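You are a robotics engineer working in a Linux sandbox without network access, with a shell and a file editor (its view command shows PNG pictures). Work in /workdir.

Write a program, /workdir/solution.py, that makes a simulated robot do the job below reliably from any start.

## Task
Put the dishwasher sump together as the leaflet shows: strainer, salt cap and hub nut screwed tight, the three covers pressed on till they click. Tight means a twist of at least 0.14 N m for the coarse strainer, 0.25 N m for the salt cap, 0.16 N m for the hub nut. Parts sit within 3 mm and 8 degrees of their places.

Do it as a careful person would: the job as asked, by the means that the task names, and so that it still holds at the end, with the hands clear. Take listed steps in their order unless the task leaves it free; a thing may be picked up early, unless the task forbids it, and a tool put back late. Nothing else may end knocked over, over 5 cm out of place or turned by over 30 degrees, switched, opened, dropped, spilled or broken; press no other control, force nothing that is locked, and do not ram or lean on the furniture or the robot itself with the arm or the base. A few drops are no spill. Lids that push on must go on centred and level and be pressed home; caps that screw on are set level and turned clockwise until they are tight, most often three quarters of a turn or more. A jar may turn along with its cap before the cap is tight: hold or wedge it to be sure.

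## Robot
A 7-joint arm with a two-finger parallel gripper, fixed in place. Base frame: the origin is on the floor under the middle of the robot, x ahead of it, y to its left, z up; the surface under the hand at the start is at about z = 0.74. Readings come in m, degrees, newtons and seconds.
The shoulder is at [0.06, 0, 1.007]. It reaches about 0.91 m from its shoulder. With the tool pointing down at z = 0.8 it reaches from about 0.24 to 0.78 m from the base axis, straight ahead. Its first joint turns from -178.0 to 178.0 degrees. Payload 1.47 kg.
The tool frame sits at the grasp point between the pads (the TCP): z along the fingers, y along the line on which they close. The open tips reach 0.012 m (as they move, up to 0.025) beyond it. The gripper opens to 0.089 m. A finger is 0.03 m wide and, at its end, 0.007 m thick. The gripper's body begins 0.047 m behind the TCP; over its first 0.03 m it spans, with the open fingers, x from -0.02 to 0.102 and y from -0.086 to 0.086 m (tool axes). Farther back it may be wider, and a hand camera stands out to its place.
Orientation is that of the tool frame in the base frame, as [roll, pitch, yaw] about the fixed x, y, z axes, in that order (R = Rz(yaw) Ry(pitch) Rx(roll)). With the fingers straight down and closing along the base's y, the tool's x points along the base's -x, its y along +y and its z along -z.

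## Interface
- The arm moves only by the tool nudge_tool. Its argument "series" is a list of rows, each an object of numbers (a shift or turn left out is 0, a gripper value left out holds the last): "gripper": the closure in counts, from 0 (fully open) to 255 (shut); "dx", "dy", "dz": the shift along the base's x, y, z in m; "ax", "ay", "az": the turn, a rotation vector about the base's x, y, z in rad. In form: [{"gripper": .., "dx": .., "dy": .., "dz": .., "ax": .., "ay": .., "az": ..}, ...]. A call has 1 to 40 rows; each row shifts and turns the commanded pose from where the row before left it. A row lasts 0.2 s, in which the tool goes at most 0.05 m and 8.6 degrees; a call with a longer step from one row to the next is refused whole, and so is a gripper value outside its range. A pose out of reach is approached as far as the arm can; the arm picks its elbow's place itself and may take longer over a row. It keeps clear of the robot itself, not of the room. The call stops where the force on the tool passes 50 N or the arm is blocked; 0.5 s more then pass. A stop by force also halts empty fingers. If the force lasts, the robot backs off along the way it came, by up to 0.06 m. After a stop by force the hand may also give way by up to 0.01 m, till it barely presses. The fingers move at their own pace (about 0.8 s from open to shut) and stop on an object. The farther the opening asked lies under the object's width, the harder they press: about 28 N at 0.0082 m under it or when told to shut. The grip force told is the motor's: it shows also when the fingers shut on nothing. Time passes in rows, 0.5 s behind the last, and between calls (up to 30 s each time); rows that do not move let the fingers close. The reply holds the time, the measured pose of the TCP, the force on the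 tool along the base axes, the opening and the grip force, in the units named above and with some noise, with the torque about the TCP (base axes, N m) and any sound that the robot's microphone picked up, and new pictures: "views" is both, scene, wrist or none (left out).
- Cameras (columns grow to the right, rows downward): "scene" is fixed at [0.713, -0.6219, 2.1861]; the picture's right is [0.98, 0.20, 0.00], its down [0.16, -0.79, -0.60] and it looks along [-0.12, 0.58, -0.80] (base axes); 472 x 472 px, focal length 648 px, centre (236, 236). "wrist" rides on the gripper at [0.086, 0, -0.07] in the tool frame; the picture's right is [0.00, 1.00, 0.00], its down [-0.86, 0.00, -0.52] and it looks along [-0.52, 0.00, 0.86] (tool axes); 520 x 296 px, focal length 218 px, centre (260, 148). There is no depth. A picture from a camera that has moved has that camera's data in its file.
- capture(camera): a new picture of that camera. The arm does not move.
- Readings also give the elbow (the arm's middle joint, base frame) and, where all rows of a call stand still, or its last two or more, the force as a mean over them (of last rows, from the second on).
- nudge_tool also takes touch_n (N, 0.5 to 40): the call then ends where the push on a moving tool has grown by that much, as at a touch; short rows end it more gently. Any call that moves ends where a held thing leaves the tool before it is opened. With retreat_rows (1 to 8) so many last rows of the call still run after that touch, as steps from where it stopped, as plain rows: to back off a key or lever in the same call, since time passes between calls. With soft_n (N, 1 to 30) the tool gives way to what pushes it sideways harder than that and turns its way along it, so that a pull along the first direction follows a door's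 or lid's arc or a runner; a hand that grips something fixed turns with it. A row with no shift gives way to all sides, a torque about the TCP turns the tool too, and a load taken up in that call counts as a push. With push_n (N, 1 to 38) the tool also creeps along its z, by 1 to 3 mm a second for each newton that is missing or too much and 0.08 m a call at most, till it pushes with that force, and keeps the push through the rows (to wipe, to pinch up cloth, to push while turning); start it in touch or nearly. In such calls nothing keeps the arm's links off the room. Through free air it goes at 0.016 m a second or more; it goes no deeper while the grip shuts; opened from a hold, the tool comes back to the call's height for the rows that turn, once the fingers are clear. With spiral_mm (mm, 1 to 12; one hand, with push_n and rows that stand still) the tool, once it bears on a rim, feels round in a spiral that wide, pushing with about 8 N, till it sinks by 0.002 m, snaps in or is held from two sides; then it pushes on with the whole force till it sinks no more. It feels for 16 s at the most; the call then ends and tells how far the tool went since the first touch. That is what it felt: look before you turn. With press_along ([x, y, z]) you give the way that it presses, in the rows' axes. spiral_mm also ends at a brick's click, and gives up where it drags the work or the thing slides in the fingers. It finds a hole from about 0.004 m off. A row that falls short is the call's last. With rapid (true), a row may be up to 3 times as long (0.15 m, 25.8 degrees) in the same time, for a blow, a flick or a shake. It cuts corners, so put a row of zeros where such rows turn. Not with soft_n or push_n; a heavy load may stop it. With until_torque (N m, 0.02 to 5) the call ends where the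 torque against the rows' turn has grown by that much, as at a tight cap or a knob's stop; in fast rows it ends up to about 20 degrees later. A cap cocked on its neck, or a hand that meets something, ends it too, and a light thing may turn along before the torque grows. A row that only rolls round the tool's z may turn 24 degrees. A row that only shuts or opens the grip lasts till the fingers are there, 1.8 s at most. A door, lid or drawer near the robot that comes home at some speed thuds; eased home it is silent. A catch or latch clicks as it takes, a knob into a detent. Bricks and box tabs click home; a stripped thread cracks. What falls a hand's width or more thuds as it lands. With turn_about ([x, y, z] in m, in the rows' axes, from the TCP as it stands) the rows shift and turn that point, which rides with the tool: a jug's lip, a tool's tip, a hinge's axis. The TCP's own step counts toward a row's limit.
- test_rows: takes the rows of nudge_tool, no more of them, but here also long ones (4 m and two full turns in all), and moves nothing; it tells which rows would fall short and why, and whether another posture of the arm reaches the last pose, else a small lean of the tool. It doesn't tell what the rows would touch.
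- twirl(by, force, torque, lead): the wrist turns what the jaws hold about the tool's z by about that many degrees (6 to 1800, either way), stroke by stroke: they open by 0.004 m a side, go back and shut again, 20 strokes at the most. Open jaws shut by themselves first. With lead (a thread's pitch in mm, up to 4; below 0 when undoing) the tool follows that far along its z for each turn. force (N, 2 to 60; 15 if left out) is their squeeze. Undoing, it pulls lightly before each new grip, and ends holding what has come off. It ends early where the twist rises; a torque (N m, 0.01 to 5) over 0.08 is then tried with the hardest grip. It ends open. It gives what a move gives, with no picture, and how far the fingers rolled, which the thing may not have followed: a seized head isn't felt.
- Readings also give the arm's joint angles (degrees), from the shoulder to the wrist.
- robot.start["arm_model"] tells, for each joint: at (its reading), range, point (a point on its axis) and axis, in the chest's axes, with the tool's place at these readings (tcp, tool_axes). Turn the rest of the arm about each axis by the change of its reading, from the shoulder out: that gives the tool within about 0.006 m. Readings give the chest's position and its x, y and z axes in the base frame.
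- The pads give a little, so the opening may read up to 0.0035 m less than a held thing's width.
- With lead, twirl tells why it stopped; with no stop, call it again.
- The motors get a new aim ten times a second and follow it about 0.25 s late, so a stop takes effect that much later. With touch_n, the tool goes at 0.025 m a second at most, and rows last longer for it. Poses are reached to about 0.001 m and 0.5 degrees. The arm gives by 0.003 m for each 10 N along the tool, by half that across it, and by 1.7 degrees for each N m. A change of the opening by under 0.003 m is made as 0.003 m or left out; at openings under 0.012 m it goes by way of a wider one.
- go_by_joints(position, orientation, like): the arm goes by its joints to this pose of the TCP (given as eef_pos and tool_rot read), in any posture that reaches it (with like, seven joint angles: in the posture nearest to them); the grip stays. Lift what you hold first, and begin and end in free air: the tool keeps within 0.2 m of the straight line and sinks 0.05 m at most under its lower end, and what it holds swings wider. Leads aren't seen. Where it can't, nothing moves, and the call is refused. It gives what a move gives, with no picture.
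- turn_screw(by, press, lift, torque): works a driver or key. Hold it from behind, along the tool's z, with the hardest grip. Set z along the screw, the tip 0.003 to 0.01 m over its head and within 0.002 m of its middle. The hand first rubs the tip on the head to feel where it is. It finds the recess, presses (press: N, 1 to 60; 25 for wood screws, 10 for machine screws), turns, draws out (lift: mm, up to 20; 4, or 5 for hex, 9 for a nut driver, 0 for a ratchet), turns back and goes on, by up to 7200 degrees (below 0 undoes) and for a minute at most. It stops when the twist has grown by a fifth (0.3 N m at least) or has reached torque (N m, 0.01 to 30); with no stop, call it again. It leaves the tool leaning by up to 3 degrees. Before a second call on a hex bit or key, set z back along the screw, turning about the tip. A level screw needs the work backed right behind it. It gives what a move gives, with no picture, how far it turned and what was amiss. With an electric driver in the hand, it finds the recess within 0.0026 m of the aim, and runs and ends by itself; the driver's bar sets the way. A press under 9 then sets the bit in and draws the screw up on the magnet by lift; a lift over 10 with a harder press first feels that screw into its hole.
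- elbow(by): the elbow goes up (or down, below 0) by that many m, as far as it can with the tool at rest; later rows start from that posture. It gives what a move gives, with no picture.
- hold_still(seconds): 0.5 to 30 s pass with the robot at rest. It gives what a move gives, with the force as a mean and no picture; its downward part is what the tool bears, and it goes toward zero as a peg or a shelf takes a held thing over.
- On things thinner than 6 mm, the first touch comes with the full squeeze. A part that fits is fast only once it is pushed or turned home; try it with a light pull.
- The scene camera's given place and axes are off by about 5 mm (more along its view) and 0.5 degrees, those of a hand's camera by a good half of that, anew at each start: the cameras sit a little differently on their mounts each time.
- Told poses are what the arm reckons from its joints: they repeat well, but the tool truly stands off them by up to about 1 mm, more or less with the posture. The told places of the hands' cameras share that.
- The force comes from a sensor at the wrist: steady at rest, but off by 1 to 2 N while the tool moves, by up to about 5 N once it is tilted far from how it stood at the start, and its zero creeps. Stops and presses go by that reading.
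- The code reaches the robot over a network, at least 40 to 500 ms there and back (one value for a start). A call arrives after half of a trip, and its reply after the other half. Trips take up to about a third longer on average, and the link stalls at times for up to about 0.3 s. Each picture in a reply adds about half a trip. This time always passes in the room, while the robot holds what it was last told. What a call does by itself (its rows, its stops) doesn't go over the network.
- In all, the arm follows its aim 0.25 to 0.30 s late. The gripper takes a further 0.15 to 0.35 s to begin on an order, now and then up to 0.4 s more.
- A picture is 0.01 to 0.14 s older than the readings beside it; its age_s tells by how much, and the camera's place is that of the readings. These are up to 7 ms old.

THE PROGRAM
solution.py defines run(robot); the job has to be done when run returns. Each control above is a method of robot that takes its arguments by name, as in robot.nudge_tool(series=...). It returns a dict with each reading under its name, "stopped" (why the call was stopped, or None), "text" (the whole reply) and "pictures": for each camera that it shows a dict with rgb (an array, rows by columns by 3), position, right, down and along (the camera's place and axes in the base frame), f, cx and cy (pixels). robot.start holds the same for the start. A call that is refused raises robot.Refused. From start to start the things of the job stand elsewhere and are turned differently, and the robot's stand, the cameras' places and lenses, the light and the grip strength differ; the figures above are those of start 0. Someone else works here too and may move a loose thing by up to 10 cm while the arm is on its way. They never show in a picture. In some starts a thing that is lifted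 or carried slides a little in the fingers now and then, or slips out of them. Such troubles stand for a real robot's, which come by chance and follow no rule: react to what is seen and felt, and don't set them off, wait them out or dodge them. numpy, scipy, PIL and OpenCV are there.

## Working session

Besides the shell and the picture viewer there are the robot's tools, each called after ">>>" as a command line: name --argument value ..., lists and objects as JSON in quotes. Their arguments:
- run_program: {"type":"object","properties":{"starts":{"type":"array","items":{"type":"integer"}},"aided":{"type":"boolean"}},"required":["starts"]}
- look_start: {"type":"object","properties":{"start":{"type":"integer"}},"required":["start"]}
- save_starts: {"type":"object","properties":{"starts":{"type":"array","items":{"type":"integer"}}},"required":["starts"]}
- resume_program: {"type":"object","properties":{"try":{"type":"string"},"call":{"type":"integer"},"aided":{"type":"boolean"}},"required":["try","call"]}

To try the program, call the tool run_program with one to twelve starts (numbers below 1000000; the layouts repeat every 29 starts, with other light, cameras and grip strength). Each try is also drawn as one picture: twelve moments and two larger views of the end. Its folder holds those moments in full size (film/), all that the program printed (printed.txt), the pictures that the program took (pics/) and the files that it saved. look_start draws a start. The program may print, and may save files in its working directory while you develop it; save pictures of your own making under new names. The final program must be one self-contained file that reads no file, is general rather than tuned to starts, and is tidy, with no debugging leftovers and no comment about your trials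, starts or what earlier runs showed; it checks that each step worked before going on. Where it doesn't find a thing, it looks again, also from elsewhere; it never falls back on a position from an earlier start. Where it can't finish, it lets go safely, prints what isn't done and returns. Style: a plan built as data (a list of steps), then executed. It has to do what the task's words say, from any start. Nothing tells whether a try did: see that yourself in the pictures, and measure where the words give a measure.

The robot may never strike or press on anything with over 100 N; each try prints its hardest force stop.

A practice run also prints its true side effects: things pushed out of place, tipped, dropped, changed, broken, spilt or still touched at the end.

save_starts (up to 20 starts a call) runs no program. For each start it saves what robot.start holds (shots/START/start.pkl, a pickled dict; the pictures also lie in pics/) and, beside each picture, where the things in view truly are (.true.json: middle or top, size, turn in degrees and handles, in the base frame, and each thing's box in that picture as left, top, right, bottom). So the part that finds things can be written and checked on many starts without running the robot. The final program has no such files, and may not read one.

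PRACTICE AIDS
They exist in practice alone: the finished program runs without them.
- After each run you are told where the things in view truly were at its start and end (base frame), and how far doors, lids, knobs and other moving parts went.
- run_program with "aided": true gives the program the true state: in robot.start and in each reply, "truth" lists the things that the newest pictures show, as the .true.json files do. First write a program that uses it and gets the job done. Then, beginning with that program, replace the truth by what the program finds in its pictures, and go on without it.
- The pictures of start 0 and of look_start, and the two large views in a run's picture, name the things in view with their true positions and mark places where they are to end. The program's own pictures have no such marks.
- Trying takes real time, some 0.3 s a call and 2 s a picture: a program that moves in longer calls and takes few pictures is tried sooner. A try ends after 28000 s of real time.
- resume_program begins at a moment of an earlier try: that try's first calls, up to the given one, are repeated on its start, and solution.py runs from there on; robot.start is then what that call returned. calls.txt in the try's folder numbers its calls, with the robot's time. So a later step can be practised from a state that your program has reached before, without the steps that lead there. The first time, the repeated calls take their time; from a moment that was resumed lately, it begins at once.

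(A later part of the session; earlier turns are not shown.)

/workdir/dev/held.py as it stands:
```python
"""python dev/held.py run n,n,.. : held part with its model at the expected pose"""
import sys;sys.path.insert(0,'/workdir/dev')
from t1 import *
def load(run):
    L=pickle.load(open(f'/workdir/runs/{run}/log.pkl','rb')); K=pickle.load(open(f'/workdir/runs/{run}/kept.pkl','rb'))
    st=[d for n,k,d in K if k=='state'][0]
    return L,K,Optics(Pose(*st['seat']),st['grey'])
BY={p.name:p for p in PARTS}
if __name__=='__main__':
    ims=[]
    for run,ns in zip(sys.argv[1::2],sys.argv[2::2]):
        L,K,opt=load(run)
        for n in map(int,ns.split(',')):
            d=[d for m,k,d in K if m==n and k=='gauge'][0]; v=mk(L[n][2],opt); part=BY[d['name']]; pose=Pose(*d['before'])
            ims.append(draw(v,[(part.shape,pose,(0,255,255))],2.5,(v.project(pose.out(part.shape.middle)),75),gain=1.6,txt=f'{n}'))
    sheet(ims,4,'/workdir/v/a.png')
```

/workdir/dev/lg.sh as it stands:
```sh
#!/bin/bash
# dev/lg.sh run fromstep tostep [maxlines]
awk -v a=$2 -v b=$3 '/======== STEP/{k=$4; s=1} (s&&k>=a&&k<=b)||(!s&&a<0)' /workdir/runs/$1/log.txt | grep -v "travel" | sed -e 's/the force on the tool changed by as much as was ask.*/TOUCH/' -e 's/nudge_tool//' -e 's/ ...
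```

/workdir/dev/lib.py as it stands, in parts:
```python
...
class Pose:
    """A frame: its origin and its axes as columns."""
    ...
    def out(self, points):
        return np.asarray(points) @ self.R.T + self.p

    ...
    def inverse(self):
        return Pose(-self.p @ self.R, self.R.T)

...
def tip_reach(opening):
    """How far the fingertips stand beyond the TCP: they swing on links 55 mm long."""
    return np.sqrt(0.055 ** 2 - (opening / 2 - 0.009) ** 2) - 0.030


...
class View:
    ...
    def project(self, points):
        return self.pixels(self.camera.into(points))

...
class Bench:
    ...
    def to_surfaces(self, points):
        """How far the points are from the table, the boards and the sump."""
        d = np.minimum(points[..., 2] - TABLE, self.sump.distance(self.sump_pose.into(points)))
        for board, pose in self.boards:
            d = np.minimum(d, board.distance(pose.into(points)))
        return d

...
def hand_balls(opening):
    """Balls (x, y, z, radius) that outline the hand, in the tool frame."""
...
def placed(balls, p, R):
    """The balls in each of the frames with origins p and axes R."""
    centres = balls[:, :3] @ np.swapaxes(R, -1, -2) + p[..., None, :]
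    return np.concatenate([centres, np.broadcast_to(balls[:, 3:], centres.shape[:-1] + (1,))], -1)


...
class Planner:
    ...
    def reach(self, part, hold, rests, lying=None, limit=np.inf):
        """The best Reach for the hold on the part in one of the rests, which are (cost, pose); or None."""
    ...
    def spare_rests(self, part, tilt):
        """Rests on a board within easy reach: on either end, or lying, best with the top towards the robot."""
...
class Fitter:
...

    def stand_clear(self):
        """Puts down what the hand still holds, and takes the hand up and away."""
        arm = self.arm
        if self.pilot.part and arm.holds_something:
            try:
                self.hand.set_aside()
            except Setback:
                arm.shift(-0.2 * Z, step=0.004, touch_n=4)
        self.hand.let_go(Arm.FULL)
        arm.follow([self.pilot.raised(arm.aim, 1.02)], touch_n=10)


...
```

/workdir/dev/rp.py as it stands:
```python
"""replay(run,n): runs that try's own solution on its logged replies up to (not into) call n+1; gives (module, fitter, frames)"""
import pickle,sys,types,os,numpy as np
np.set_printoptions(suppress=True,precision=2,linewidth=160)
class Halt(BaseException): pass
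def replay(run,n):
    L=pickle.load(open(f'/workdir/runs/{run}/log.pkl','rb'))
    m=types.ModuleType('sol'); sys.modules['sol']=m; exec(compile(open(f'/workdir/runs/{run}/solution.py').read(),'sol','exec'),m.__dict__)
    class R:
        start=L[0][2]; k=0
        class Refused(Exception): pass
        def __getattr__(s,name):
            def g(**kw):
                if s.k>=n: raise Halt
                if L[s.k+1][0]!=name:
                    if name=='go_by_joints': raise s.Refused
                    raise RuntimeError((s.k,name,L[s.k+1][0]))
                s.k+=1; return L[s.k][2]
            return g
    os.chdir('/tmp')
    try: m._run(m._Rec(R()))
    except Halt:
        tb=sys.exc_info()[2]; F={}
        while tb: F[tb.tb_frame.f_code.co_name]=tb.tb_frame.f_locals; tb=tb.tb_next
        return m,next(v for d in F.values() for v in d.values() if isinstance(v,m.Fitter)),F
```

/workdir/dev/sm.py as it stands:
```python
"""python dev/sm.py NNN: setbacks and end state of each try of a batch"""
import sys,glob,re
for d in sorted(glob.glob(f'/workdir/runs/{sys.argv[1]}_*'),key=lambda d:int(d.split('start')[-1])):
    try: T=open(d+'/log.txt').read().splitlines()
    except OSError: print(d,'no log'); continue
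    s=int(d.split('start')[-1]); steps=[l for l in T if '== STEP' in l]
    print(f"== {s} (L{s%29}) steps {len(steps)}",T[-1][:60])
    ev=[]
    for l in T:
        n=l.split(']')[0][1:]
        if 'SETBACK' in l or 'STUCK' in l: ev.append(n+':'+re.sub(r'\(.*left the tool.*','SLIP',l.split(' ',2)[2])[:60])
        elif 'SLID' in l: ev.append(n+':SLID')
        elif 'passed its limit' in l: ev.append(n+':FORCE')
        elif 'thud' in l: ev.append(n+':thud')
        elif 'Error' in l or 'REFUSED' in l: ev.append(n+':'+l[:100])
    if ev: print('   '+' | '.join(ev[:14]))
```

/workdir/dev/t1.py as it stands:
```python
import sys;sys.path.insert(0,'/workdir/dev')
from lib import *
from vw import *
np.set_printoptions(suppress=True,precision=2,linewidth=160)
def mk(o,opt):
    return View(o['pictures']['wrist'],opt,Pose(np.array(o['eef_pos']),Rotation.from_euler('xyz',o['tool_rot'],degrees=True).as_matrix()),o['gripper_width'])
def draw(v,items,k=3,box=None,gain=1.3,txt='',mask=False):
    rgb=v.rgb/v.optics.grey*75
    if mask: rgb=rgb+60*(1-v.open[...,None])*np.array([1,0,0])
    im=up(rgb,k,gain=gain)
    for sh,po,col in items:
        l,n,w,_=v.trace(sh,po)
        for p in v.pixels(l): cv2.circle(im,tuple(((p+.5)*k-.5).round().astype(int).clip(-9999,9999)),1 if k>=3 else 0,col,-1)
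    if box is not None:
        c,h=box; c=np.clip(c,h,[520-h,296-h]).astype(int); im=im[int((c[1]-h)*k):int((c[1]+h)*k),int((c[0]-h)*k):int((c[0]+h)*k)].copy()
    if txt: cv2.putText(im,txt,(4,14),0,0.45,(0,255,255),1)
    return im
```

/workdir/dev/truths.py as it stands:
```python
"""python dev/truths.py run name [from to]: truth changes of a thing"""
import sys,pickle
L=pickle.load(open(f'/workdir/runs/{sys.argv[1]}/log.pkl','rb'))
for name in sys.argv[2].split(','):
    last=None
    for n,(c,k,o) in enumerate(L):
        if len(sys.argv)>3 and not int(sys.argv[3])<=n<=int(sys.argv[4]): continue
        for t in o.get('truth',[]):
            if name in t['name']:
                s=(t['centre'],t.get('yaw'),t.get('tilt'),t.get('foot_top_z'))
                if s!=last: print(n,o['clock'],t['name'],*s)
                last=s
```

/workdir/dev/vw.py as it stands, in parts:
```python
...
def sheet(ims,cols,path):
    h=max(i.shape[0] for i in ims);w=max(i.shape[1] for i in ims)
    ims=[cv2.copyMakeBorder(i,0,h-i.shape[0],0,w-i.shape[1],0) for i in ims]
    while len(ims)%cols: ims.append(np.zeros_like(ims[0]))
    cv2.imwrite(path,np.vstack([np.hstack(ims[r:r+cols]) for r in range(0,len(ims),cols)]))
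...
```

>>> run_program --starts '[147,171,164,168,152,153,157,163,169,162]' --aided true

```text
start 147: the program ran to its end; ended at 1173 s after 383 calls; force stops 0; side effects: none; picture: runs/049_start147/film.png
truly, at the start (base frame, m): dishwasher sump middle [0.512, 0.215, 0.811], turned -45.0 degrees; mesh filter middle [0.35, 0.344, 0.771], turned -51.0 degrees; flood float middle [0.47, 0.439, 0.751], turned 125.0 degrees; salt cap seal middle [0.596, -0.035, 0.763], turned -52.0 degrees; bearing ring middle [0.647, -0.1, 0.763], turned -52.0 degrees; spray arm middle [0.754, -0.154, 0.761], turned -149.0 degrees; thrust washer middle [0.722, -0.042, 0.762], turned -52.0 degrees; valve cap middle [0.219, 0.466, 0.766], turned -45.0 degrees; pump cover middle [0.272, 0.413, 0.767], turned -45.0 degrees; coarse strainer middle [0.352, 0.168, 0.768], turned 36.0 degrees; float dome middle [0.335, 0.527, 0.772], turned -60.0 degrees; salt cap middle [0.491, 0.001, 0.751], turned 6.0 degrees; hub nut middle [0.733, 0.075, 0.762], turned 76.0 degrees; spray arm board middle [0.717, -0.035, 0.752], turned -52.0 degrees
truly, at the end (base frame, m): dishwasher sump middle [0.511, 0.214, 0.811], turned -46.0 degrees; mesh filter middle [0.406, 0.251, 0.797], turned -68.0 degrees; flood float middle [0.623, 0.185, 0.789], turned 102.0 degrees; salt cap seal middle [0.546, 0.109, 0.78], turned -19.0 degrees; spray arm middle [0.536, 0.239, 0.856], turned 134.0 degrees; valve cap middle [0.484, 0.328, 0.792], turned -76.0 degrees; pump cover middle [0.47, 0.174, 0.794], turned -100.0 degrees; coarse strainer middle [0.405, 0.251, 0.807], turned 45.0 degrees; float dome middle [0.624, 0.185, 0.798], turned -109.0 degrees; salt cap middle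 [0.545, 0.108, 0.793], turned -127.0 degrees; hub nut middle [0.536, 0.239, 0.879], turned 101.0 degrees; sump leaflet middle [0.72, 0.422, 0.873], turned -47.0 degrees; sump parts board middle [0.275, 0.409, 0.748], turned -45.0 degrees; spray arm board middle [0.724, -0.031, 0.752], turned -54.0 degrees
salt cap seal: the fingers met something

start 171: the program ran to its end; ended at 1000 s after 320 calls; force stops 0; side effects: none; picture: runs/049_start171/film.png
truly, at the start (base frame, m): dishwasher sump middle [0.5, 0.283, 0.811], turned -42.0 degrees; valve ball middle [0.071, 0.447, 0.75], turned 92.0 degrees; pump impeller middle [0.144, 0.565, 0.752], turned 161.0 degrees; mesh filter middle [0.197, 0.323, 0.759], turned 128.0 degrees; flood float middle [0.189, 0.607, 0.751], turned 38.0 degrees; salt cap seal middle [0.606, 0.068, 0.763], turned -52.0 degrees; bearing ring middle [0.657, 0.002, 0.763], turned -52.0 degrees; spray arm middle [0.765, -0.024, 0.761], turned 46.0 degrees; thrust washer middle [0.732, 0.06, 0.762], turned -52.0 degrees; valve cap middle [0.218, 0.537, 0.766], turned -45.0 degrees; pump cover middle [0.272, 0.484, 0.767], turned -45.0 degrees; coarse strainer middle [0.435, 0.508, 0.78], turned -78.0 degrees; float dome middle [0.362, 0.56, 0.772], turned -83.0 degrees; salt cap middle [0.371, 0.176, 0.751], turned -43.0 degrees; hub nut middle [0.52, -0.006, 0.75], turned 167.0 degrees; sump parts board middle [0.275, 0.48, 0.748], turned -45.0 degrees
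truly, at the end (base frame, m): dishwasher sump middle [0.499, 0.283, 0.811], turned -43.0 degrees; mesh filter middle [0.392, 0.315, 0.797], turned 100.0 degrees; flood float middle [0.613, 0.259, 0.789], turned -50.0 degrees; salt cap seal middle [0.538, 0.179, 0.78], turned -14.0 degrees; spray arm middle [0.523, 0.309, 0.856], turned -43.0 degrees; valve cap middle [0.466, 0.395, 0.792], turned -73.0 degrees; pump cover middle [0.459, 0.24, 0.794], turned -96.0 degrees; coarse strainer middle [0.392, 0.314, 0.807], turned -89.0 degrees; float dome middle [0.613, 0.259, 0.798], turned -119.0 degrees; salt cap middle [0.538, 0.178, 0.793], turned 163.0 degrees; hub nut middle [0.523, 0.308, 0.879], turned -159.0 degrees; sump leaflet middle [0.744, 0.487, 0.873], turned -37.0 degrees; sump parts board middle [0.275, 0.48, 0.748], turned -45.0 degrees; spray arm board middle [0.731, 0.077, 0.752], turned -55.0 degrees

start 164: the program ran to its end; ended at 932 s after 289 calls; force stops 0; side effects: none; picture: runs/049_start164/film.png
truly, at the start (base frame, m): dishwasher sump middle [0.447, 0.354, 0.811], turned -48.0 degrees; valve ball middle [0.059, 0.512, 0.762], turned 102.0 degrees; pump impeller middle [0.287, 0.543, 0.764], turned 155.0 degrees; mesh filter middle [0.224, 0.452, 0.771], turned -169.0 degrees; flood float middle [0.379, 0.601, 0.751], turned -129.0 degrees; salt cap seal middle [0.537, 0.123, 0.763], turned -46.0 degrees; bearing ring middle [0.594, 0.063, 0.763], turned -46.0 degrees; spray arm middle [0.817, 0.086, 0.757], turned -110.0 degrees; thrust washer middle [0.663, 0.129, 0.762], turned -46.0 degrees; valve cap middle [0.148, 0.607, 0.766], turned -45.0 degrees; pump cover middle [0.201, 0.554, 0.767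], turned -45.0 degrees; coarse strainer middle [0.016, 0.585, 0.768], turned 141.0 degrees; float dome middle [0.264, 0.661, 0.772], turned -24.0 degrees; salt cap middle [0.303, 0.22, 0.751], turned -174.0 degrees; hub nut middle [0.672, 0.238, 0.762], turned -56.0 degrees; sump parts board middle [0.204, 0.551, 0.748], turned -45.0 degrees
truly, at the end (base frame, m): dishwasher sump middle [0.447, 0.353, 0.811], turned -48.0 degrees; mesh filter middle [0.343, 0.394, 0.797], turned -179.0 degrees; flood float middle [0.559, 0.319, 0.789], turned -147.0 degrees; salt cap seal middle [0.477, 0.245, 0.78], turned -25.0 degrees; spray arm middle [0.473, 0.377, 0.856], turned -48.0 degrees; valve cap middle [0.425, 0.468, 0.792], turned -79.0 degrees; pump cover middle [0.404, 0.314, 0.794], turned -63.0 degrees; coarse strainer middle [0.343, 0.394, 0.807], turned 103.0 degrees; float dome middle [0.559, 0.319, 0.798], turned -65.0 degrees; salt cap middle [0.477, 0.245, 0.793], turned 27.0 degrees; hub nut middle [0.473, 0.377, 0.879], turned -36.0 degrees; sump leaflet middle [0.653, 0.543, 0.873], turned -42.0 degrees; spray arm board middle [0.658, 0.136, 0.752], turned -47.0 degrees; sump parts board middle [0.204, 0.551, 0.748], turned -45.0 degrees

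start 168: the program ran to its end; ended at 1078 s after 359 calls; force stops 0; side effects: none; picture: runs/049_start168/film.png
truly, at the start (base frame, m): dishwasher sump middle [0.499, 0.26, 0.811], turned -47.0 degrees; valve ball middle [0.158, 0.409, 0.762], turned -79.0 degrees; pump impeller middle [0.349, 0.411, 0.764], turned 161.0 degrees; mesh filter middle [0.055, 0.368, 0.759], turned -8.0 degrees; flood float middle [0.367, 0.481, 0.763], turned 112.0 degrees; salt cap seal middle [0.569, 0.017, 0.763], turned -45.0 degrees; bearing ring middle [0.627, -0.042, 0.763], turned -45.0 degrees; spray arm middle [0.749, -0.029, 0.761], turned 45.0 degrees; thrust washer middle [0.694, 0.025, 0.762], turned -45.0 degrees; valve cap middle [0.167, 0.498, 0.766], turned -42.0 degrees; pump cover middle [0.223, 0.447, 0.767], turned -42.0 degrees; coarse strainer middle [0.2, 0.237, 0.768], turned 100.0 degrees; float dome middle [0.269, 0.574, 0.772], turned 77.0 degrees; salt cap middle [0.782, -0.115, 0.751], turned 95.0 degrees; hub nut middle [0.802, 0.165, 0.75], turned -107.0 degrees; sump leaflet middle [0.692, 0.436, 0.873], turned -47.0 degrees
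truly, at the end (base frame, m): dishwasher sump middle [0.499, 0.259, 0.811], turned -48.0 degrees; mesh filter middle [0.395, 0.3, 0.797], turned -56.0 degrees; flood float middle [0.611, 0.226, 0.789], turned 74.0 degrees; salt cap seal middle [0.53, 0.152, 0.78], turned -39.0 degrees; spray arm middle [0.525, 0.283, 0.856], turned -48.0 degrees; valve cap middle [0.476, 0.373, 0.792], turned -75.0 degrees; pump cover middle [0.456, 0.22, 0.794], turned -104.0 degrees; coarse strainer middle [0.395, 0.299, 0.807], turned 82.0 degrees; float dome middle [0.611, 0.226, 0.798], turned 30.0 degrees; salt cap middle [0.53, 0.152, 0.793], turned -60.0 degrees; hub nut middle [0.525, 0.283, 0.879], turned -90.0 degrees; sump leaflet middle [0.692, 0.436, 0.873], turned -47.0 degrees; spray arm board middle [0.686, 0.039, 0.752], turned -47.0 degrees; sump parts board middle [0.226, 0.444, 0.748], turned -42.0 degrees
salt cap seal: it is not home

start 152: the program ran to its end; ended at 437 s after 189 calls; force stops 0; side effects: none; picture: runs/049_start152/film.png
truly, at the start (base frame, m): dishwasher sump middle [0.477, 0.321, 0.811], turned -45.0 degrees; pump impeller middle [0.124, 0.634, 0.752], turned -89.0 degrees; mesh filter middle [0.288, 0.432, 0.771], turned -172.0 degrees; flood float middle [0.238, 0.677, 0.763], turned -63.0 degrees; salt cap seal middle [0.573, 0.083, 0.763], turned -46.0 degrees; bearing ring middle [0.632, 0.023, 0.763], turned -46.0 degrees; spray arm middle [0.759, -0.031, 0.756], turned -146.0 degrees; thrust washer middle [0.699, 0.09, 0.762], turned -46.0 degrees; valve cap middle [0.183, 0.572, 0.766], turned -45.0 degrees; pump cover middle [0.236, 0.519, 0.767], turned -45.0 degrees; coarse strainer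 middle [0.492, 0.569, 0.767], turned -55.0 degrees; float dome middle [0.275, 0.614, 0.772], turned -45.0 degrees; salt cap middle [0.513, 0.004, 0.751], turned -66.0 degrees; hub nut middle [0.626, 0.173, 0.762], turned -37.0 degrees; spray arm board middle [0.694, 0.096, 0.752], turned -46.0 degrees
truly, at the end (base frame, m): dishwasher sump middle [0.476, 0.321, 0.811], turned -45.0 degrees; mesh filter middle [0.288, 0.432, 0.771], turned -172.0 degrees; flood float middle [0.59, 0.292, 0.789], turned -110.0 degrees; salt cap seal middle [0.512, 0.216, 0.78], turned -5.0 degrees; bearing ring middle [0.632, 0.025, 0.763], turned -46.0 degrees; spray arm middle [0.763, -0.039, 0.749], turned -139.0 degrees; thrust washer middle [0.7, 0.091, 0.762], turned -46.0 degrees; valve cap middle [0.448, 0.434, 0.792], turned -75.0 degrees; pump cover middle [0.435, 0.28, 0.794], turned -104.0 degrees; coarse strainer middle [0.492, 0.569, 0.767], turned -55.0 degrees; float dome middle [0.59, 0.292, 0.798], turned -85.0 degrees; salt cap middle [0.512, 0.004, 0.751], turned -66.0 degrees; hub nut middle [0.627, 0.175, 0.762], turned -38.0 degrees; spray arm board middle [0.694, 0.097, 0.752], turned -46.0 degrees; sump leaflet middle [0.687, 0.539, 0.873], turned -43.0 degrees
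salt cap seal: there is no place to put it down
salt cap seal: there is no place to put it down
salt cap seal: there is no place to put it down
salt cap seal: there is no place to put it down
salt cap seal: there is no place to put it down
salt cap seal: there is no place to put it down
salt cap seal: there is no place to put it down
salt cap seal: there is no place to put it down
Stopped, as the salt cap seal could not be fitted. Not done: salt cap seal, mesh filter, salt cap, coarse strainer, bearing ring, spray arm, thrust washer, hub nut.

start 153: the program ran to its end; ended at 1174 s after 382 calls; force stops 0; side effects: none; picture: runs/049_start153/film.png
truly, at the start (base frame, m): dishwasher sump middle [0.539, 0.391, 0.811], turned -42.0 degrees; valve ball middle [0.319, 0.467, 0.762], turned 8.0 degrees; pump impeller middle [0.381, 0.33, 0.752], turned 142.0 degrees; mesh filter middle [0.298, 0.376, 0.759], turned -50.0 degrees; flood float middle [0.417, 0.722, 0.758], turned -47.0 degrees; salt cap seal middle [0.634, 0.151, 0.763], turned -50.0 degrees; bearing ring middle [0.687, 0.088, 0.763], turned -50.0 degrees; spray arm middle [0.873, 0.081, 0.759], turned -107.0 degrees; thrust washer middle [0.76, 0.149, 0.762], turned -50.0 degrees; valve cap middle [0.257, 0.646, 0.766], turned -48.0 degrees; pump cover middle [0.308, 0.59, 0.767], turned -48.0 degrees; coarse strainer middle [0.359, 0.535, 0.78], turned -153.0 degrees; float dome middle [0.095, 0.601, 0.76], turned -164.0 degrees; salt cap middle [0.472, 0.187, 0.751], turned -38.0 degrees; hub nut middle [0.73, 0.232, 0.762], turned 165.0 degrees; sump parts board middle [0.311, 0.587, 0.748], turned -48.0 degrees
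truly, at the end (base frame, m): dishwasher sump middle [0.539, 0.389, 0.811], turned -43.0 degrees; mesh filter middle [0.431, 0.421, 0.797], turned -64.0 degrees; flood float middle [0.653, 0.364, 0.789], turned 41.0 degrees; salt cap seal middle [0.577, 0.284, 0.78], turned -75.0 degrees; spray arm middle [0.563, 0.415, 0.856], turned 137.0 degrees; valve cap middle [0.506, 0.501, 0.792], turned -76.0 degrees; pump cover middle [0.499, 0.347, 0.794], turned -113.0 degrees; coarse strainer middle [0.431, 0.421, 0.807], turned -165.0 degrees; float dome middle [0.653, 0.365, 0.798], turned -170.0 degrees; salt cap middle [0.578, 0.284, 0.793], turned 72.0 degrees; hub nut middle [0.563, 0.415, 0.879], turned -171.0 degrees; sump leaflet middle [0.732, 0.6, 0.873], turned -49.0 degrees; sump parts board middle [0.311, 0.587, 0.748], turned -48.0 degrees; spray arm board middle [0.768, 0.154, 0.752], turned -50.0 degrees

start 157: the program ran to its end; ended at 1160 s after 342 calls; force stops 0; side effects: none; picture: runs/049_start157/film.png
truly, at the start (base frame, m): dishwasher sump middle [0.526, 0.358, 0.811], turned -44.0 degrees; pump impeller middle [0.238, 0.355, 0.752], turned 145.0 degrees; mesh filter middle [0.167, 0.69, 0.759], turned 106.0 degrees; flood float middle [0.144, 0.45, 0.751], turned -141.0 degrees; salt cap seal middle [0.61, 0.13, 0.763], turned -45.0 degrees; bearing ring middle [0.669, 0.072, 0.763], turned -45.0 degrees; spray arm middle [0.873, 0.067, 0.749], turned 48.0 degrees; thrust washer middle [0.736, 0.139, 0.762], turned -45.0 degrees; valve cap middle [0.219, 0.607, 0.766], turned -45.0 degrees; pump cover middle [0.272, 0.554, 0.767], turned -45.0 degrees; coarse strainer middle [0.512, 0.651, 0.768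], turned 28.0 degrees; float dome middle [0.274, 0.673, 0.772], turned -9.0 degrees; salt cap middle [0.626, -0.011, 0.751], turned 139.0 degrees; hub nut middle [0.46, 0.159, 0.75], turned 179.0 degrees; spray arm board middle [0.73, 0.145, 0.752], turned -45.0 degrees
truly, at the end (base frame, m): dishwasher sump middle [0.527, 0.357, 0.811], turned -45.0 degrees; mesh filter middle [0.42, 0.392, 0.797], turned 69.0 degrees; flood float middle [0.639, 0.33, 0.789], turned -161.0 degrees; salt cap seal middle [0.564, 0.252, 0.78], turned 1.0 degrees; spray arm middle [0.551, 0.382, 0.856], turned 136.0 degrees; valve cap middle [0.497, 0.47, 0.792], turned -75.0 degrees; pump cover middle [0.486, 0.316, 0.794], turned -103.0 degrees; coarse strainer middle [0.42, 0.392, 0.807], turned -125.0 degrees; float dome middle [0.64, 0.33, 0.798], turned -53.0 degrees; salt cap middle [0.563, 0.252, 0.793], turned 146.0 degrees; hub nut middle [0.551, 0.382, 0.879], turned -164.0 degrees; sump leaflet middle [0.741, 0.545, 0.873], turned -50.0 degrees; spray arm board middle [0.739, 0.15, 0.752], turned -46.0 degrees; sump parts board middle [0.275, 0.551, 0.748], turned -45.0 degrees

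start 163: the program ran to its end; ended at 963 s after 333 calls; force stops 0; side effects: none; picture: runs/049_start163/film.png
truly, at the start (base frame, m): dishwasher sump middle [0.548, 0.338, 0.811], turned -45.0 degrees; valve ball middle [0.364, 0.414, 0.762], turned -11.0 degrees; pump impeller middle [0.375, 0.269, 0.752], turned 159.0 degrees; mesh filter middle [0.288, 0.693, 0.765], turned 104.0 degrees; flood float middle [0.13, 0.51, 0.758], turned -130.0 degrees; salt cap seal middle [0.63, 0.093, 0.763], turned -45.0 degrees; bearing ring middle [0.689, 0.034, 0.763], turned -45.0 degrees; spray arm middle [0.799, 0.003, 0.761], turned 47.0 degrees; thrust washer middle [0.756, 0.101, 0.762], turned -45.0 degrees; valve cap middle [0.265, 0.584, 0.766], turned -46.0 degrees; pump cover middle [0.317, 0.53, 0.767], turned -46.0 degrees; coarse strainer middle [0.353, 0.211, 0.763], turned -168.0 degrees; float dome middle [0.165, 0.446, 0.76], turned -146.0 degrees; salt cap middle [0.479, 0.142, 0.751], turned 22.0 degrees; hub nut middle [0.823, 0.203, 0.762], turned -28.0 degrees; sump parts board middle [0.321, 0.526, 0.748], turned -46.0 degrees
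truly, at the end (base frame, m): dishwasher sump middle [0.548, 0.338, 0.811], turned -45.0 degrees; mesh filter middle [0.442, 0.373, 0.797], turned 77.0 degrees; flood float middle [0.66, 0.31, 0.789], turned -140.0 degrees; salt cap seal middle [0.583, 0.233, 0.78], turned -32.0 degrees; spray arm middle [0.572, 0.363, 0.856], turned -46.0 degrees; valve cap middle [0.519, 0.451, 0.792], turned -68.0 degrees; pump cover middle [0.507, 0.297, 0.794], turned -99.0 degrees; coarse strainer middle [0.441, 0.373, 0.807], turned 145.0 degrees; float dome middle [0.661, 0.31, 0.798], turned 170.0 degrees; salt cap middle [0.583, 0.232, 0.793], turned -114.0 degrees; hub nut middle [0.572, 0.363, 0.879], turned -4.0 degrees; sump leaflet middle [0.757, 0.528, 0.873], turned -43.0 degrees; sump parts board middle [0.321, 0.526, 0.748], turned -46.0 degrees; spray arm board middle [0.757, 0.115, 0.752], turned -47.0 degrees

start 169: the program ran to its end; ended at 913 s after 304 calls; force stops 0; side effects: none; picture: runs/049_start169/film.png
truly, at the start (base frame, m): dishwasher sump middle [0.516, 0.298, 0.811], turned -50.0 degrees; valve ball middle [0.307, 0.653, 0.762], turned -69.0 degrees; pump impeller middle [0.416, 0.536, 0.764], turned -162.0 degrees; mesh filter middle [0.406, 0.153, 0.759], turned -147.0 degrees; flood float middle [0.189, 0.31, 0.751], turned -54.0 degrees; salt cap seal middle [0.626, 0.059, 0.763], turned -47.0 degrees; bearing ring middle [0.682, -0.002, 0.763], turned -47.0 degrees; spray arm middle [0.892, -0.013, 0.757], turned 87.0 degrees; thrust washer middle [0.752, 0.062, 0.762], turned -47.0 degrees; valve cap middle [0.222, 0.549, 0.766], turned -44.0 degrees; pump cover middle [0.276, 0.497, 0.767],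 turned -44.0 degrees; coarse strainer middle [0.127, 0.548, 0.768], turned -129.0 degrees; float dome middle [0.317, 0.424, 0.772], turned 53.0 degrees; salt cap middle [0.794, 0.175, 0.763], turned 79.0 degrees; hub nut middle [0.642, -0.095, 0.75], turned 132.0 degrees; sump parts board middle [0.279, 0.494, 0.748], turned -44.0 degrees
truly, at the end (base frame, m): dishwasher sump middle [0.515, 0.298, 0.811], turned -50.0 degrees; mesh filter middle [0.413, 0.344, 0.797], turned -122.0 degrees; flood float middle [0.625, 0.259, 0.789], turned -98.0 degrees; salt cap seal middle [0.541, 0.19, 0.78], turned -18.0 degrees; spray arm middle [0.542, 0.321, 0.856], turned 126.0 degrees; valve cap middle [0.498, 0.414, 0.792], turned -80.0 degrees; pump cover middle [0.471, 0.261, 0.794], turned -109.0 degrees; coarse strainer middle [0.413, 0.344, 0.807], turned -164.0 degrees; float dome middle [0.625, 0.259, 0.798], turned 17.0 degrees; salt cap middle [0.541, 0.189, 0.793], turned -147.0 degrees; hub nut middle [0.542, 0.321, 0.879], turned 173.0 degrees; sump leaflet middle [0.713, 0.489, 0.873], turned -45.0 degrees; sump parts board middle [0.279, 0.494, 0.748], turned -44.0 degrees; spray arm board middle [0.747, 0.065, 0.752], turned -46.0 degrees

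start 162: the program ran to its end; ended at 1027 s after 312 calls; force stops 0; side effects: none; picture: runs/049_start162/film.png
truly, at the start (base frame, m): dishwasher sump middle [0.545, 0.26, 0.811], turned -45.0 degrees; valve ball middle [0.168, 0.349, 0.75], turned 19.0 degrees; pump impeller middle [0.296, 0.585, 0.764], turned 37.0 degrees; mesh filter middle [0.293, 0.283, 0.771], turned -152.0 degrees; flood float middle [0.444, 0.126, 0.751], turned 157.0 degrees; salt cap seal middle [0.639, 0.017, 0.763], turned -45.0 degrees; bearing ring middle [0.698, -0.042, 0.763], turned -45.0 degrees; spray arm middle [0.914, 0.02, 0.761], turned 122.0 degrees; thrust washer middle [0.765, 0.025, 0.762], turned -45.0 degrees; valve cap middle [0.254, 0.501, 0.766], turned -45.0 degrees; pump cover middle [0.307, 0.448, 0.767], turned -45.0 degrees; coarse strainer middle [0.183, 0.551, 0.768], turned -108.0 degrees; float dome middle [0.235, 0.328, 0.772], turned 42.0 degrees; salt cap middle [0.59, -0.064, 0.751], turned -50.0 degrees; hub nut middle [0.831, -0.122, 0.75], turned 19.0 degrees
truly, at the end (base frame, m): dishwasher sump middle [0.543, 0.259, 0.811], turned -46.0 degrees; mesh filter middle [0.438, 0.297, 0.797], turned -167.0 degrees; flood float middle [0.655, 0.229, 0.789], turned 165.0 degrees; salt cap seal middle [0.577, 0.152, 0.78], turned -19.0 degrees; spray arm middle [0.568, 0.284, 0.856], turned 134.0 degrees; valve cap middle [0.517, 0.373, 0.792], turned -76.0 degrees; pump cover middle [0.501, 0.219, 0.794], turned -99.0 degrees; coarse strainer middle [0.438, 0.297, 0.807], turned -142.0 degrees; float dome middle [0.656, 0.229, 0.798], turned -34.0 degrees; salt cap middle [0.576, 0.152, 0.793], turned -167.0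 degrees; hub nut middle [0.568, 0.283, 0.879], turned 59.0 degrees; sump leaflet middle [0.741, 0.451, 0.873], turned -40.0 degrees; sump parts board middle [0.31, 0.445, 0.748], turned -45.0 degrees; spray arm board middle [0.759, 0.033, 0.752], turned -46.0 degrees
```

```bash
cd /workdir && python dev/sm.py 049 | cut -c1-220; dev/lg.sh 049_start152 6 6 60 | cut -c1-170
```

```text
== 147 (L2) steps 14 [383] wall 1378.88 cpu 157.73 MB 280.79 pics 108
   99:SLID | 163:salt cap seal the fingers met something | 292:SLID
== 152 (L7) steps 7 [189] wall 555.48 cpu 50.36 MB 277.93 pics 53
   186:SLID | 186:salt cap seal there is no place to put it down | 186:salt cap seal there is no place to put it down | 186:salt cap seal there is no place to put it down | 186:salt cap seal there is no place to put it d
== 153 (L8) steps 14 [380] wall 1310.48 cpu 92.34 MB 281.97 pics 108
   319:[319]    REFUSED go_by_joints it found no way there; nothing moved | 320:[320]    REFUSED go_by_joints it found no way there; nothing moved
== 157 (L12) steps 14 [341] wall 1254.77 cpu 67.81 MB 290.29 pics 96
   257:[257]    REFUSED go_by_joints it found no way there; nothing moved | 260:SLID
== 162 (L17) steps 14 [312] wall 1191.62 cpu 60.26 MB 273.34 pics 84
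== 163 (L18) steps 14 [333] wall 1183.18 cpu 66.30 MB 292.96 pics 90
== 164 (L19) steps 14 [289] wall 1122.28 cpu 64.16 MB 268.94 pics 80
== 168 (L23) steps 14 [359] wall 1327.50 cpu 68.75 MB 275.65 pics 100
   201:salt cap seal it is not home
== 169 (L24) steps 14 [304] wall 1170.39 cpu 60.50 MB 268.08 pics 82
== 171 (L26) steps 14 [320] wall 1257.78 cpu 66.93 MB 275.92 pics 86
[137] ======== STEP 6 salt cap seal clock 317.70
[137] plan salt cap seal lean 45.00 [-0. -11.2 45.6] 0.48 24.00
[140] close look salt cap seal 0.61 [0.3 0.6 0.] 0.00 0.00
[150] board 1.37 1.57 [1.3 1.2 -0.] 0.47
[150] seen salt cap seal 0.61 [577.8 89.2 760.6] 9.35
[150] plan salt cap seal lean 35.67 [-0. -11.2 45.6] 0.53 24.00
[153] close look salt cap seal 0.47 [-0. 1. 0.5] 0.00 9.35
[158] board 1.52 1.49 [-0.2 -0.2 -0.] 0.19
[158] seen salt cap seal 0.62 [577.8 89.4 760.5] 11.85
[162] board 1.54 1.55 [-0.3 -0.1 -0.] 0.02
[162] seen salt cap seal 0.72 [577.7 89.3 759.5] 9.81
[162] plan salt cap seal lean 36.15 [-0. -11.2 45.6] 1.72 24.00
[165] close look salt cap seal 0.43 [-0.8 1.1 1.6] 0.00 9.81
[175] board 1.52 1.57 [-0.4 0.5 -0.] 0.06
[175] board 1.13 1.16 [-0.2 -0.3 -0.] 0.36
[175] seen salt cap seal 0.62 [583.8 97.1 760.7] 18.00
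[175] plan salt cap seal lean 0.15 [0. -22.3 29.1] 1.46 23.50
[178] close look salt cap seal 0.67 [-0.2 -0.4 -0.] 18.00 18.00
[180] {'touch_n': 4} -> [570.3 80.6 789.1] F [0.1, 0.2, 0.8] Tz 0.02 w 23.60 0.00 [] row 10: TOUCH
[182] gripped [-0.1 0.3 -0.5] 10.00 9.50 27.90 [0.2 0.1 0.2]
[182] gauge salt cap seal 0.42 [-0.4 -0. -0.2] [4.5 1.4 -0.] 
[183] lifted True [0.1 0.1 -0.6]
[186] gauge salt cap seal 0.40 [-0.3 0.1 -6.2] [-0. -0.2 0.4] other SLID
[186] sump now 0.60 [-0.3 1.4 0.] -0.16
[186] SETBACK salt cap seal there is no place to put it down
[186] SETBACK salt cap seal there is no place to put it down
[186] SETBACK salt cap seal there is no place to put it down
[186] SETBACK salt cap seal there is no place to put it down
[186] SETBACK salt cap seal there is no place to put it down
[186] SETBACK salt cap seal there is no place to put it down
[186] SETBACK salt cap seal there is no place to put it down
[186] SETBACK salt cap seal there is no place to put it down
[186] STUCK the salt cap seal could not be fitted
[187] {'touch_n': 4} -> [521.5 185.8 817.1] F [-0.1, -0.4, 0.9] Tz 0.02 w 10.00 28.00 [] row 6: TOUCH
[189] wall 555.48 cpu 50.36 MB 277.93 pics 53
```

```bash
cd /workdir && python dev/truths.py 049_start152 "salt cap seal" 137 189 | tail -12; cat > /tmp/h.py <<'E'
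import sys;sys.path.insert(0,'/workdir/dev')
from held import *
ims=[]
for run,ns in zip(sys.argv[1::2],sys.argv[2::2]):
    L,K,opt=load(run)
    for n in map(int,ns.split(',')):
        d=[d for m,k,d in K if m==n and k=='gauge'][0]; v=mk(L[n][2],opt); part=BY[d['name']]
        for key,col in (('after',(0,255,255)),('other',(255,255,0))):
            pose=Pose(*d[key]); ims.append(draw(v,[(part.shape,pose,col)],2.2,(v.project(Pose(*d['before']).out(part.shape.middle)),70),gain=1.6,txt=f'{n} {key}'))
sheet(ims,4,'/workdir/v/a.png')
E
python /tmp/h.py 049_start152 182,186 049_start147 99,292 049_start157 260 && echo ok; grep -h SLID runs/049_*/log.txt
```

```text
137 317.7 salt cap seal [0.573, 0.083, 0.763] -46.0 0 [0.761, 0.765]
143 333.4 salt cap seal [0.577, 0.091, 0.764] -44.0 10 [0.755, 0.772]
168 385.3 salt cap seal [0.584, 0.099, 0.762] -54.0 17 [0.749, 0.775]
182 412.8 salt cap seal [0.585, 0.097, 0.766] -59.0 1 [0.764, 0.769]
183 415.0 salt cap seal [0.584, 0.097, 0.783] -59.0 1 [0.78, 0.785]
184 416.6 salt cap seal [0.584, 0.097, 0.857] -59.0 1 [0.854, 0.86]
185 418.5 salt cap seal [0.513, 0.212, 0.863] -5.0 14 [0.852, 0.874]
186 420.0 salt cap seal [0.513, 0.212, 0.814] -5.0 14 [0.803, 0.825]
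187 425.6 salt cap seal [0.514, 0.212, 0.8] -5.0 14 [0.789, 0.811]
188 428.0 salt cap seal [0.512, 0.216, 0.78] -5.0 0 [0.778, 0.782]
ok
[99] gauge float dome 0.75 [ 0.9  0.2 13.4] [-0.   2.5  0.3] other SLID
[292] gauge thrust washer 0.81 [ 0.  -0.1 -4.3] [-0.   0.4  0.1] other SLID
[186] gauge salt cap seal 0.40 [-0.3  0.1 -6.2] [-0.  -0.2  0.4] other SLID
[260] gauge coarse strainer 0.75 [-2.7  0.6  1.4] [ 0.2 -0.1  4. ] other SLID
```

View /workdir/v/a.png

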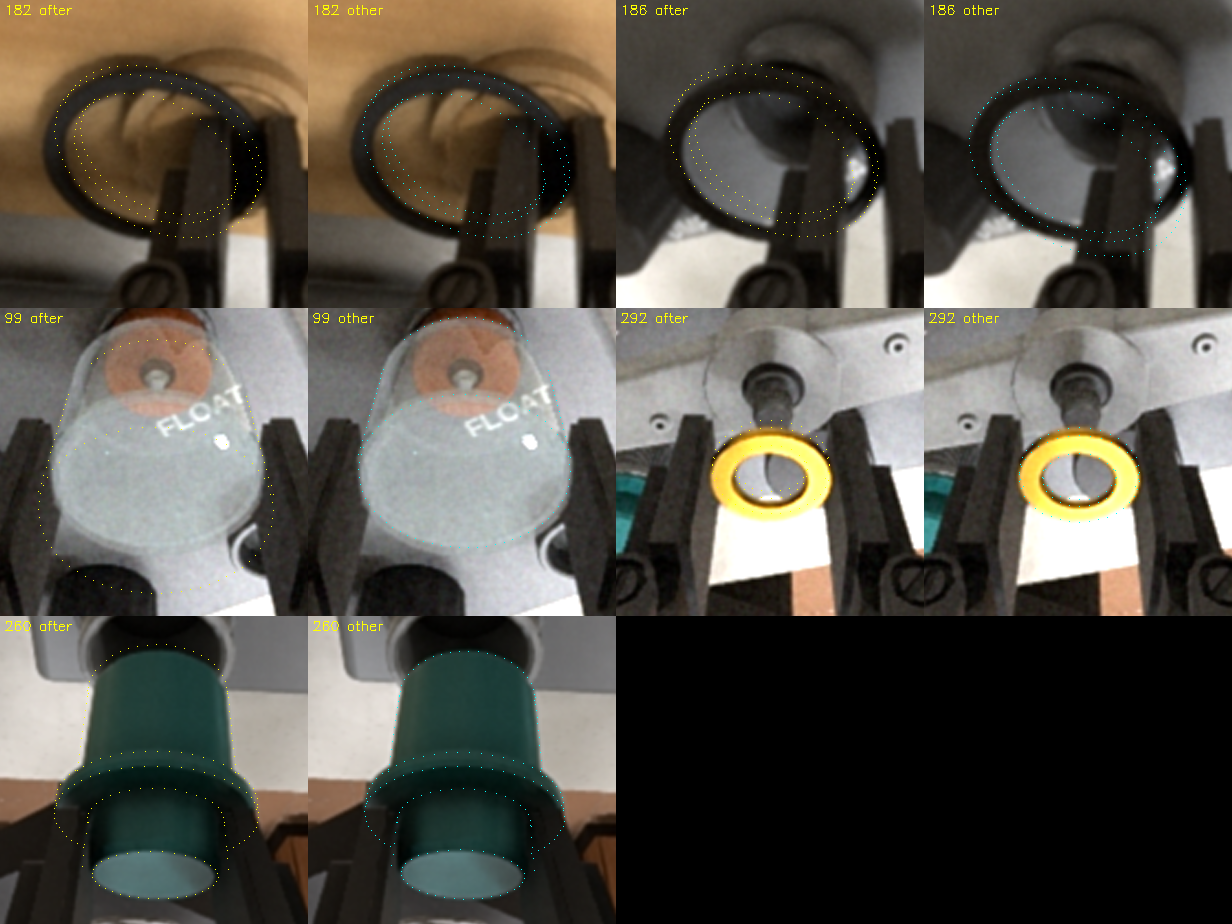

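```bash
cd /workdir && cat > /tmp/t.py <<'E'
import sys;sys.path.insert(0,'/workdir/dev')
from rp import *
m,f,F=replay('049_start152',186)
part,hold=m.SEAL,F['stand_clear']['self'].pilot.hold
print(hold.pose.p*1000,hold.pitch,m.tip_reach(hold.width)*1000)
for tilt in (0,90,180):
    R=f.planner.spare_rests(part,tilt); print(tilt,len(R),f.planner.reach(part,hold,R))
R=f.planner.spare_rests(part,0)
for c,p in R[:3]:
    tool=p@hold.pose.inverse(); balls=m.placed(m.hand_balls(hold.width+.007),tool.p,tool.R); print(c,p.p,(f.bench.to_surfaces(balls[:,:3])-balls[:,3]).min()*1000)
E
python /tmp/t.py; grep -h "gauge salt cap seal" runs/04[29]_*/log.txt runs/039_*/log.txt | cut -c1-100
```

```text
salt cap seal: there is no place to put it down
salt cap seal: there is no place to put it down
salt cap seal: there is no place to put it down
salt cap seal: there is no place to put it down
salt cap seal: there is no place to put it down
salt cap seal: there is no place to put it down
salt cap seal: there is no place to put it down
salt cap seal: there is no place to put it down
Stopped, as the salt cap seal could not be fitted. Not done: salt cap seal, mesh filter, salt cap, coarse strainer, bearing ring, spray arm, thrust washer, hub nut.
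[ -0.76 -22.25  22.06] 13.520435989378976 24.835549600601254
0 288 None
90 0 None
180 288 None
0.0 [0.17 0.47 0.75] -10.875743804547197
2.5 [0.17 0.47 0.76] -5.875743804547193
5.0 [0.17 0.47 0.76] -0.8757438045471876
[167] gauge salt cap seal 0.44 [0.1 0.  0.7] [ 0.3  0.9 -0. ]  
[171] gauge salt cap seal 0.38 [-0.3  0.3 -0.2] [ 0.8  0.7 -0. ]  
[153] gauge salt cap seal 0.51 [-0.5 -0.4 -0.2] [ 1.4 -2.2 -0. ]  
[157] gauge salt cap seal 0.55 [0.1 0.  0.8] [-2.2 -1.6 -0. ]  
[160] gauge salt cap seal 0.55 [-0.2  0.4  0.5] [ 0.5  0.1 -0. ]  
[164] gauge salt cap seal 0.62 [-0.   0.1  0.3] [-0.2 -1.7  0. ]  
[156] gauge salt cap seal 0.53 [0.1 0.1 0.5] [-0.7 -0.6  0. ]  
[160] gauge salt cap seal 0.47 [ 0.2  0.  -0.2] [ 1.2  1.9 -0. ]  
[164] gauge salt cap seal 0.65 [0.  0.1 0.6] [ 0.5  0.4 -0. ]  
[168] gauge salt cap seal 0.54 [ 0.7 -0.5  0.6] [-0.7  0.5 -0. ]  
[163] gauge salt cap seal 0.58 [-0.8  0.  -1.3] [-4.8 -0.8 -0. ]  
[167] gauge salt cap seal 0.58 [ 0.1  0.2 -0.5] [-4.1 -1.1 -0. ]  
[165] gauge salt cap seal 0.68 [ 0.2 -0.1  0.5] [-0.1  0.2 -0. ]  
[169] gauge salt cap seal 0.48 [ 0.4 -0.1  1.2] [-0.3 -0.8  0. ]  
[172] gauge salt cap seal 0.42 [-0.2 -0.   0.2] [ 7.7  3.3 -0. ]  SLID
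[176] gauge salt cap seal 0.43 [-0.1  0.  -0.1] [ 1.8  1.  -0. ]  
[149] gauge salt cap seal 0.44 [-0.2 -0.  -0.2] [-2.   2.3  0. ]  
[153] gauge salt cap seal 0.46 [0.3 0.2 0.5] [-4.4 -0.4  0. ]  
[191] gauge salt cap seal 0.41 [0.2 0.  0.8] [ 1.3  3.3 -0. ]  
[195] gauge salt cap seal 0.36 [-0.6  0.3 -0.5] [ 2.6  1.2 -0. ]  
[182] gauge salt cap seal 0.42 [-0.4 -0.  -0.2] [ 4.5  1.4 -0. ]  
[186] gauge salt cap seal 0.40 [-0.3  0.1 -6.2] [-0.  -0.2  0.4] other SLID
[225] gauge salt cap seal 0.46 [-0.  -0.1  0.2] [-2.8  3.2  0. ]  
[229] gauge salt cap seal 0.51 [-0.1 -0.   0.2] [-0.4  0.9  0. ]  
[182] gauge salt cap seal 0.61 [-0.3 -0.1 -0.5] [ 2.  -0.1  0. ]  
[186] gauge salt cap seal 0.60 [0.6 0.1 1.6] [ 3.3 -1.5  0. ]  
[152] gauge salt cap seal 0.59 [-0.5  0.2 -1.2] [-0.3  1.  -0. ]  
[156] gauge salt cap seal 0.55 [ 0.2 -0.1  0.9] [ 0.5 -0.4  0. ]  
[180] gauge salt cap seal 0.48 [ 0.5 -0.1  1.2] [ 0.9  2.  -0. ]  
[184] gauge salt cap seal 0.45 [-0.1  0.   0.1] [-0.7  0.3 -0. ]  
[159] gauge salt cap seal 0.54 [-1.   0.4 -0.9] [ 2.2 -2.4  0. ]  
[163] gauge salt cap seal 0.53 [-0.4  0.4  0.4] [ 3.4 -0.2  0. ]  
[175] gauge salt cap seal 0.62 [-0.7 -0.1 -1. ] [ 2.2  0.4 -0. ]  
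[179] gauge salt cap seal 0.58 [ 0.5 -0.2  0.9] [ 1.2  4.6 -0. ]  
[150] gauge salt cap seal 0.62 [-0.4 -0.2 -0.8] [-4.1  0.8  0. ]  
[154] gauge salt cap seal 0.58 [-0.4 -0.1 -0.3] [-1.6 -1.7 -0. ]  
[179] gauge salt cap seal 0.49 [-0.4  0.3 -0.2] [ 2.5  4.  -0. ]  
[183] gauge salt cap seal 0.50 [ 0.5 -0.3  0.2] [ 1.7  1.4 -0. ]  
[152] gauge salt cap seal 0.58 [-0.1  0.3 -1. ] [-4.5  2.   0. ]  
[156] gauge salt cap seal 0.65 [ 0.  -0.1  0.3] [-4.1 -4.5 -0. ]  
[149] gauge salt cap seal 0.37 [-0.4  0.3 -0.7] [-1.9 -1.1  0. ]  
[153] gauge salt cap seal 0.35 [-0.  -0.   0.2] [ 4.  -0.8  0. ]  
[174] gauge salt cap seal 0.57 [ 0.1 -0.2  0.1] [ 5.2 -2.1  0. ]  
[178] gauge salt cap seal 0.55 [0.  0.1 0.6] [ 0.2 -1.5  0. ]  
[167] gauge salt cap seal 0.35 [-0.3 -0.3 -0.5] [0.7 2.1 0. ]  
[171] gauge salt cap seal 0.41 [-0.1 -0.2  0.4] [-3.8  1.   0. ]  
[194] gauge salt cap seal 0.49 [-0.2  0.2  0.1] [ 0.9  4.6 -0. ]  
[198] gauge salt cap seal 0.48 [-0.3  0.1 -0.1] [ 1.4  1.9 -0. ]  
[151] gauge salt cap seal 0.64 [-0.2  0.2 -0.4] [-0.4  0.3 -0. ]  
[155] gauge salt cap seal 0.59 [ 0.7 -0.3  0.7] [ 0.4  0.7 -0. ]  
[171] gauge salt cap seal 0.62 [-0.2  0.  -0.5] [ 0.8 -1.4 -0. ]  
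[175] gauge salt cap seal 0.54 [-0.9  0.5  0.5] [3.4 0.  0. ]  
[152] gauge salt cap seal 0.64 [ 0.4 -0.7 -1. ] [ 4.4 -3.3  0. ]  
[156] gauge salt cap seal 0.55 [ 0.4 -0.1  0.3] [-0.8  0.1 -0. ]  
```

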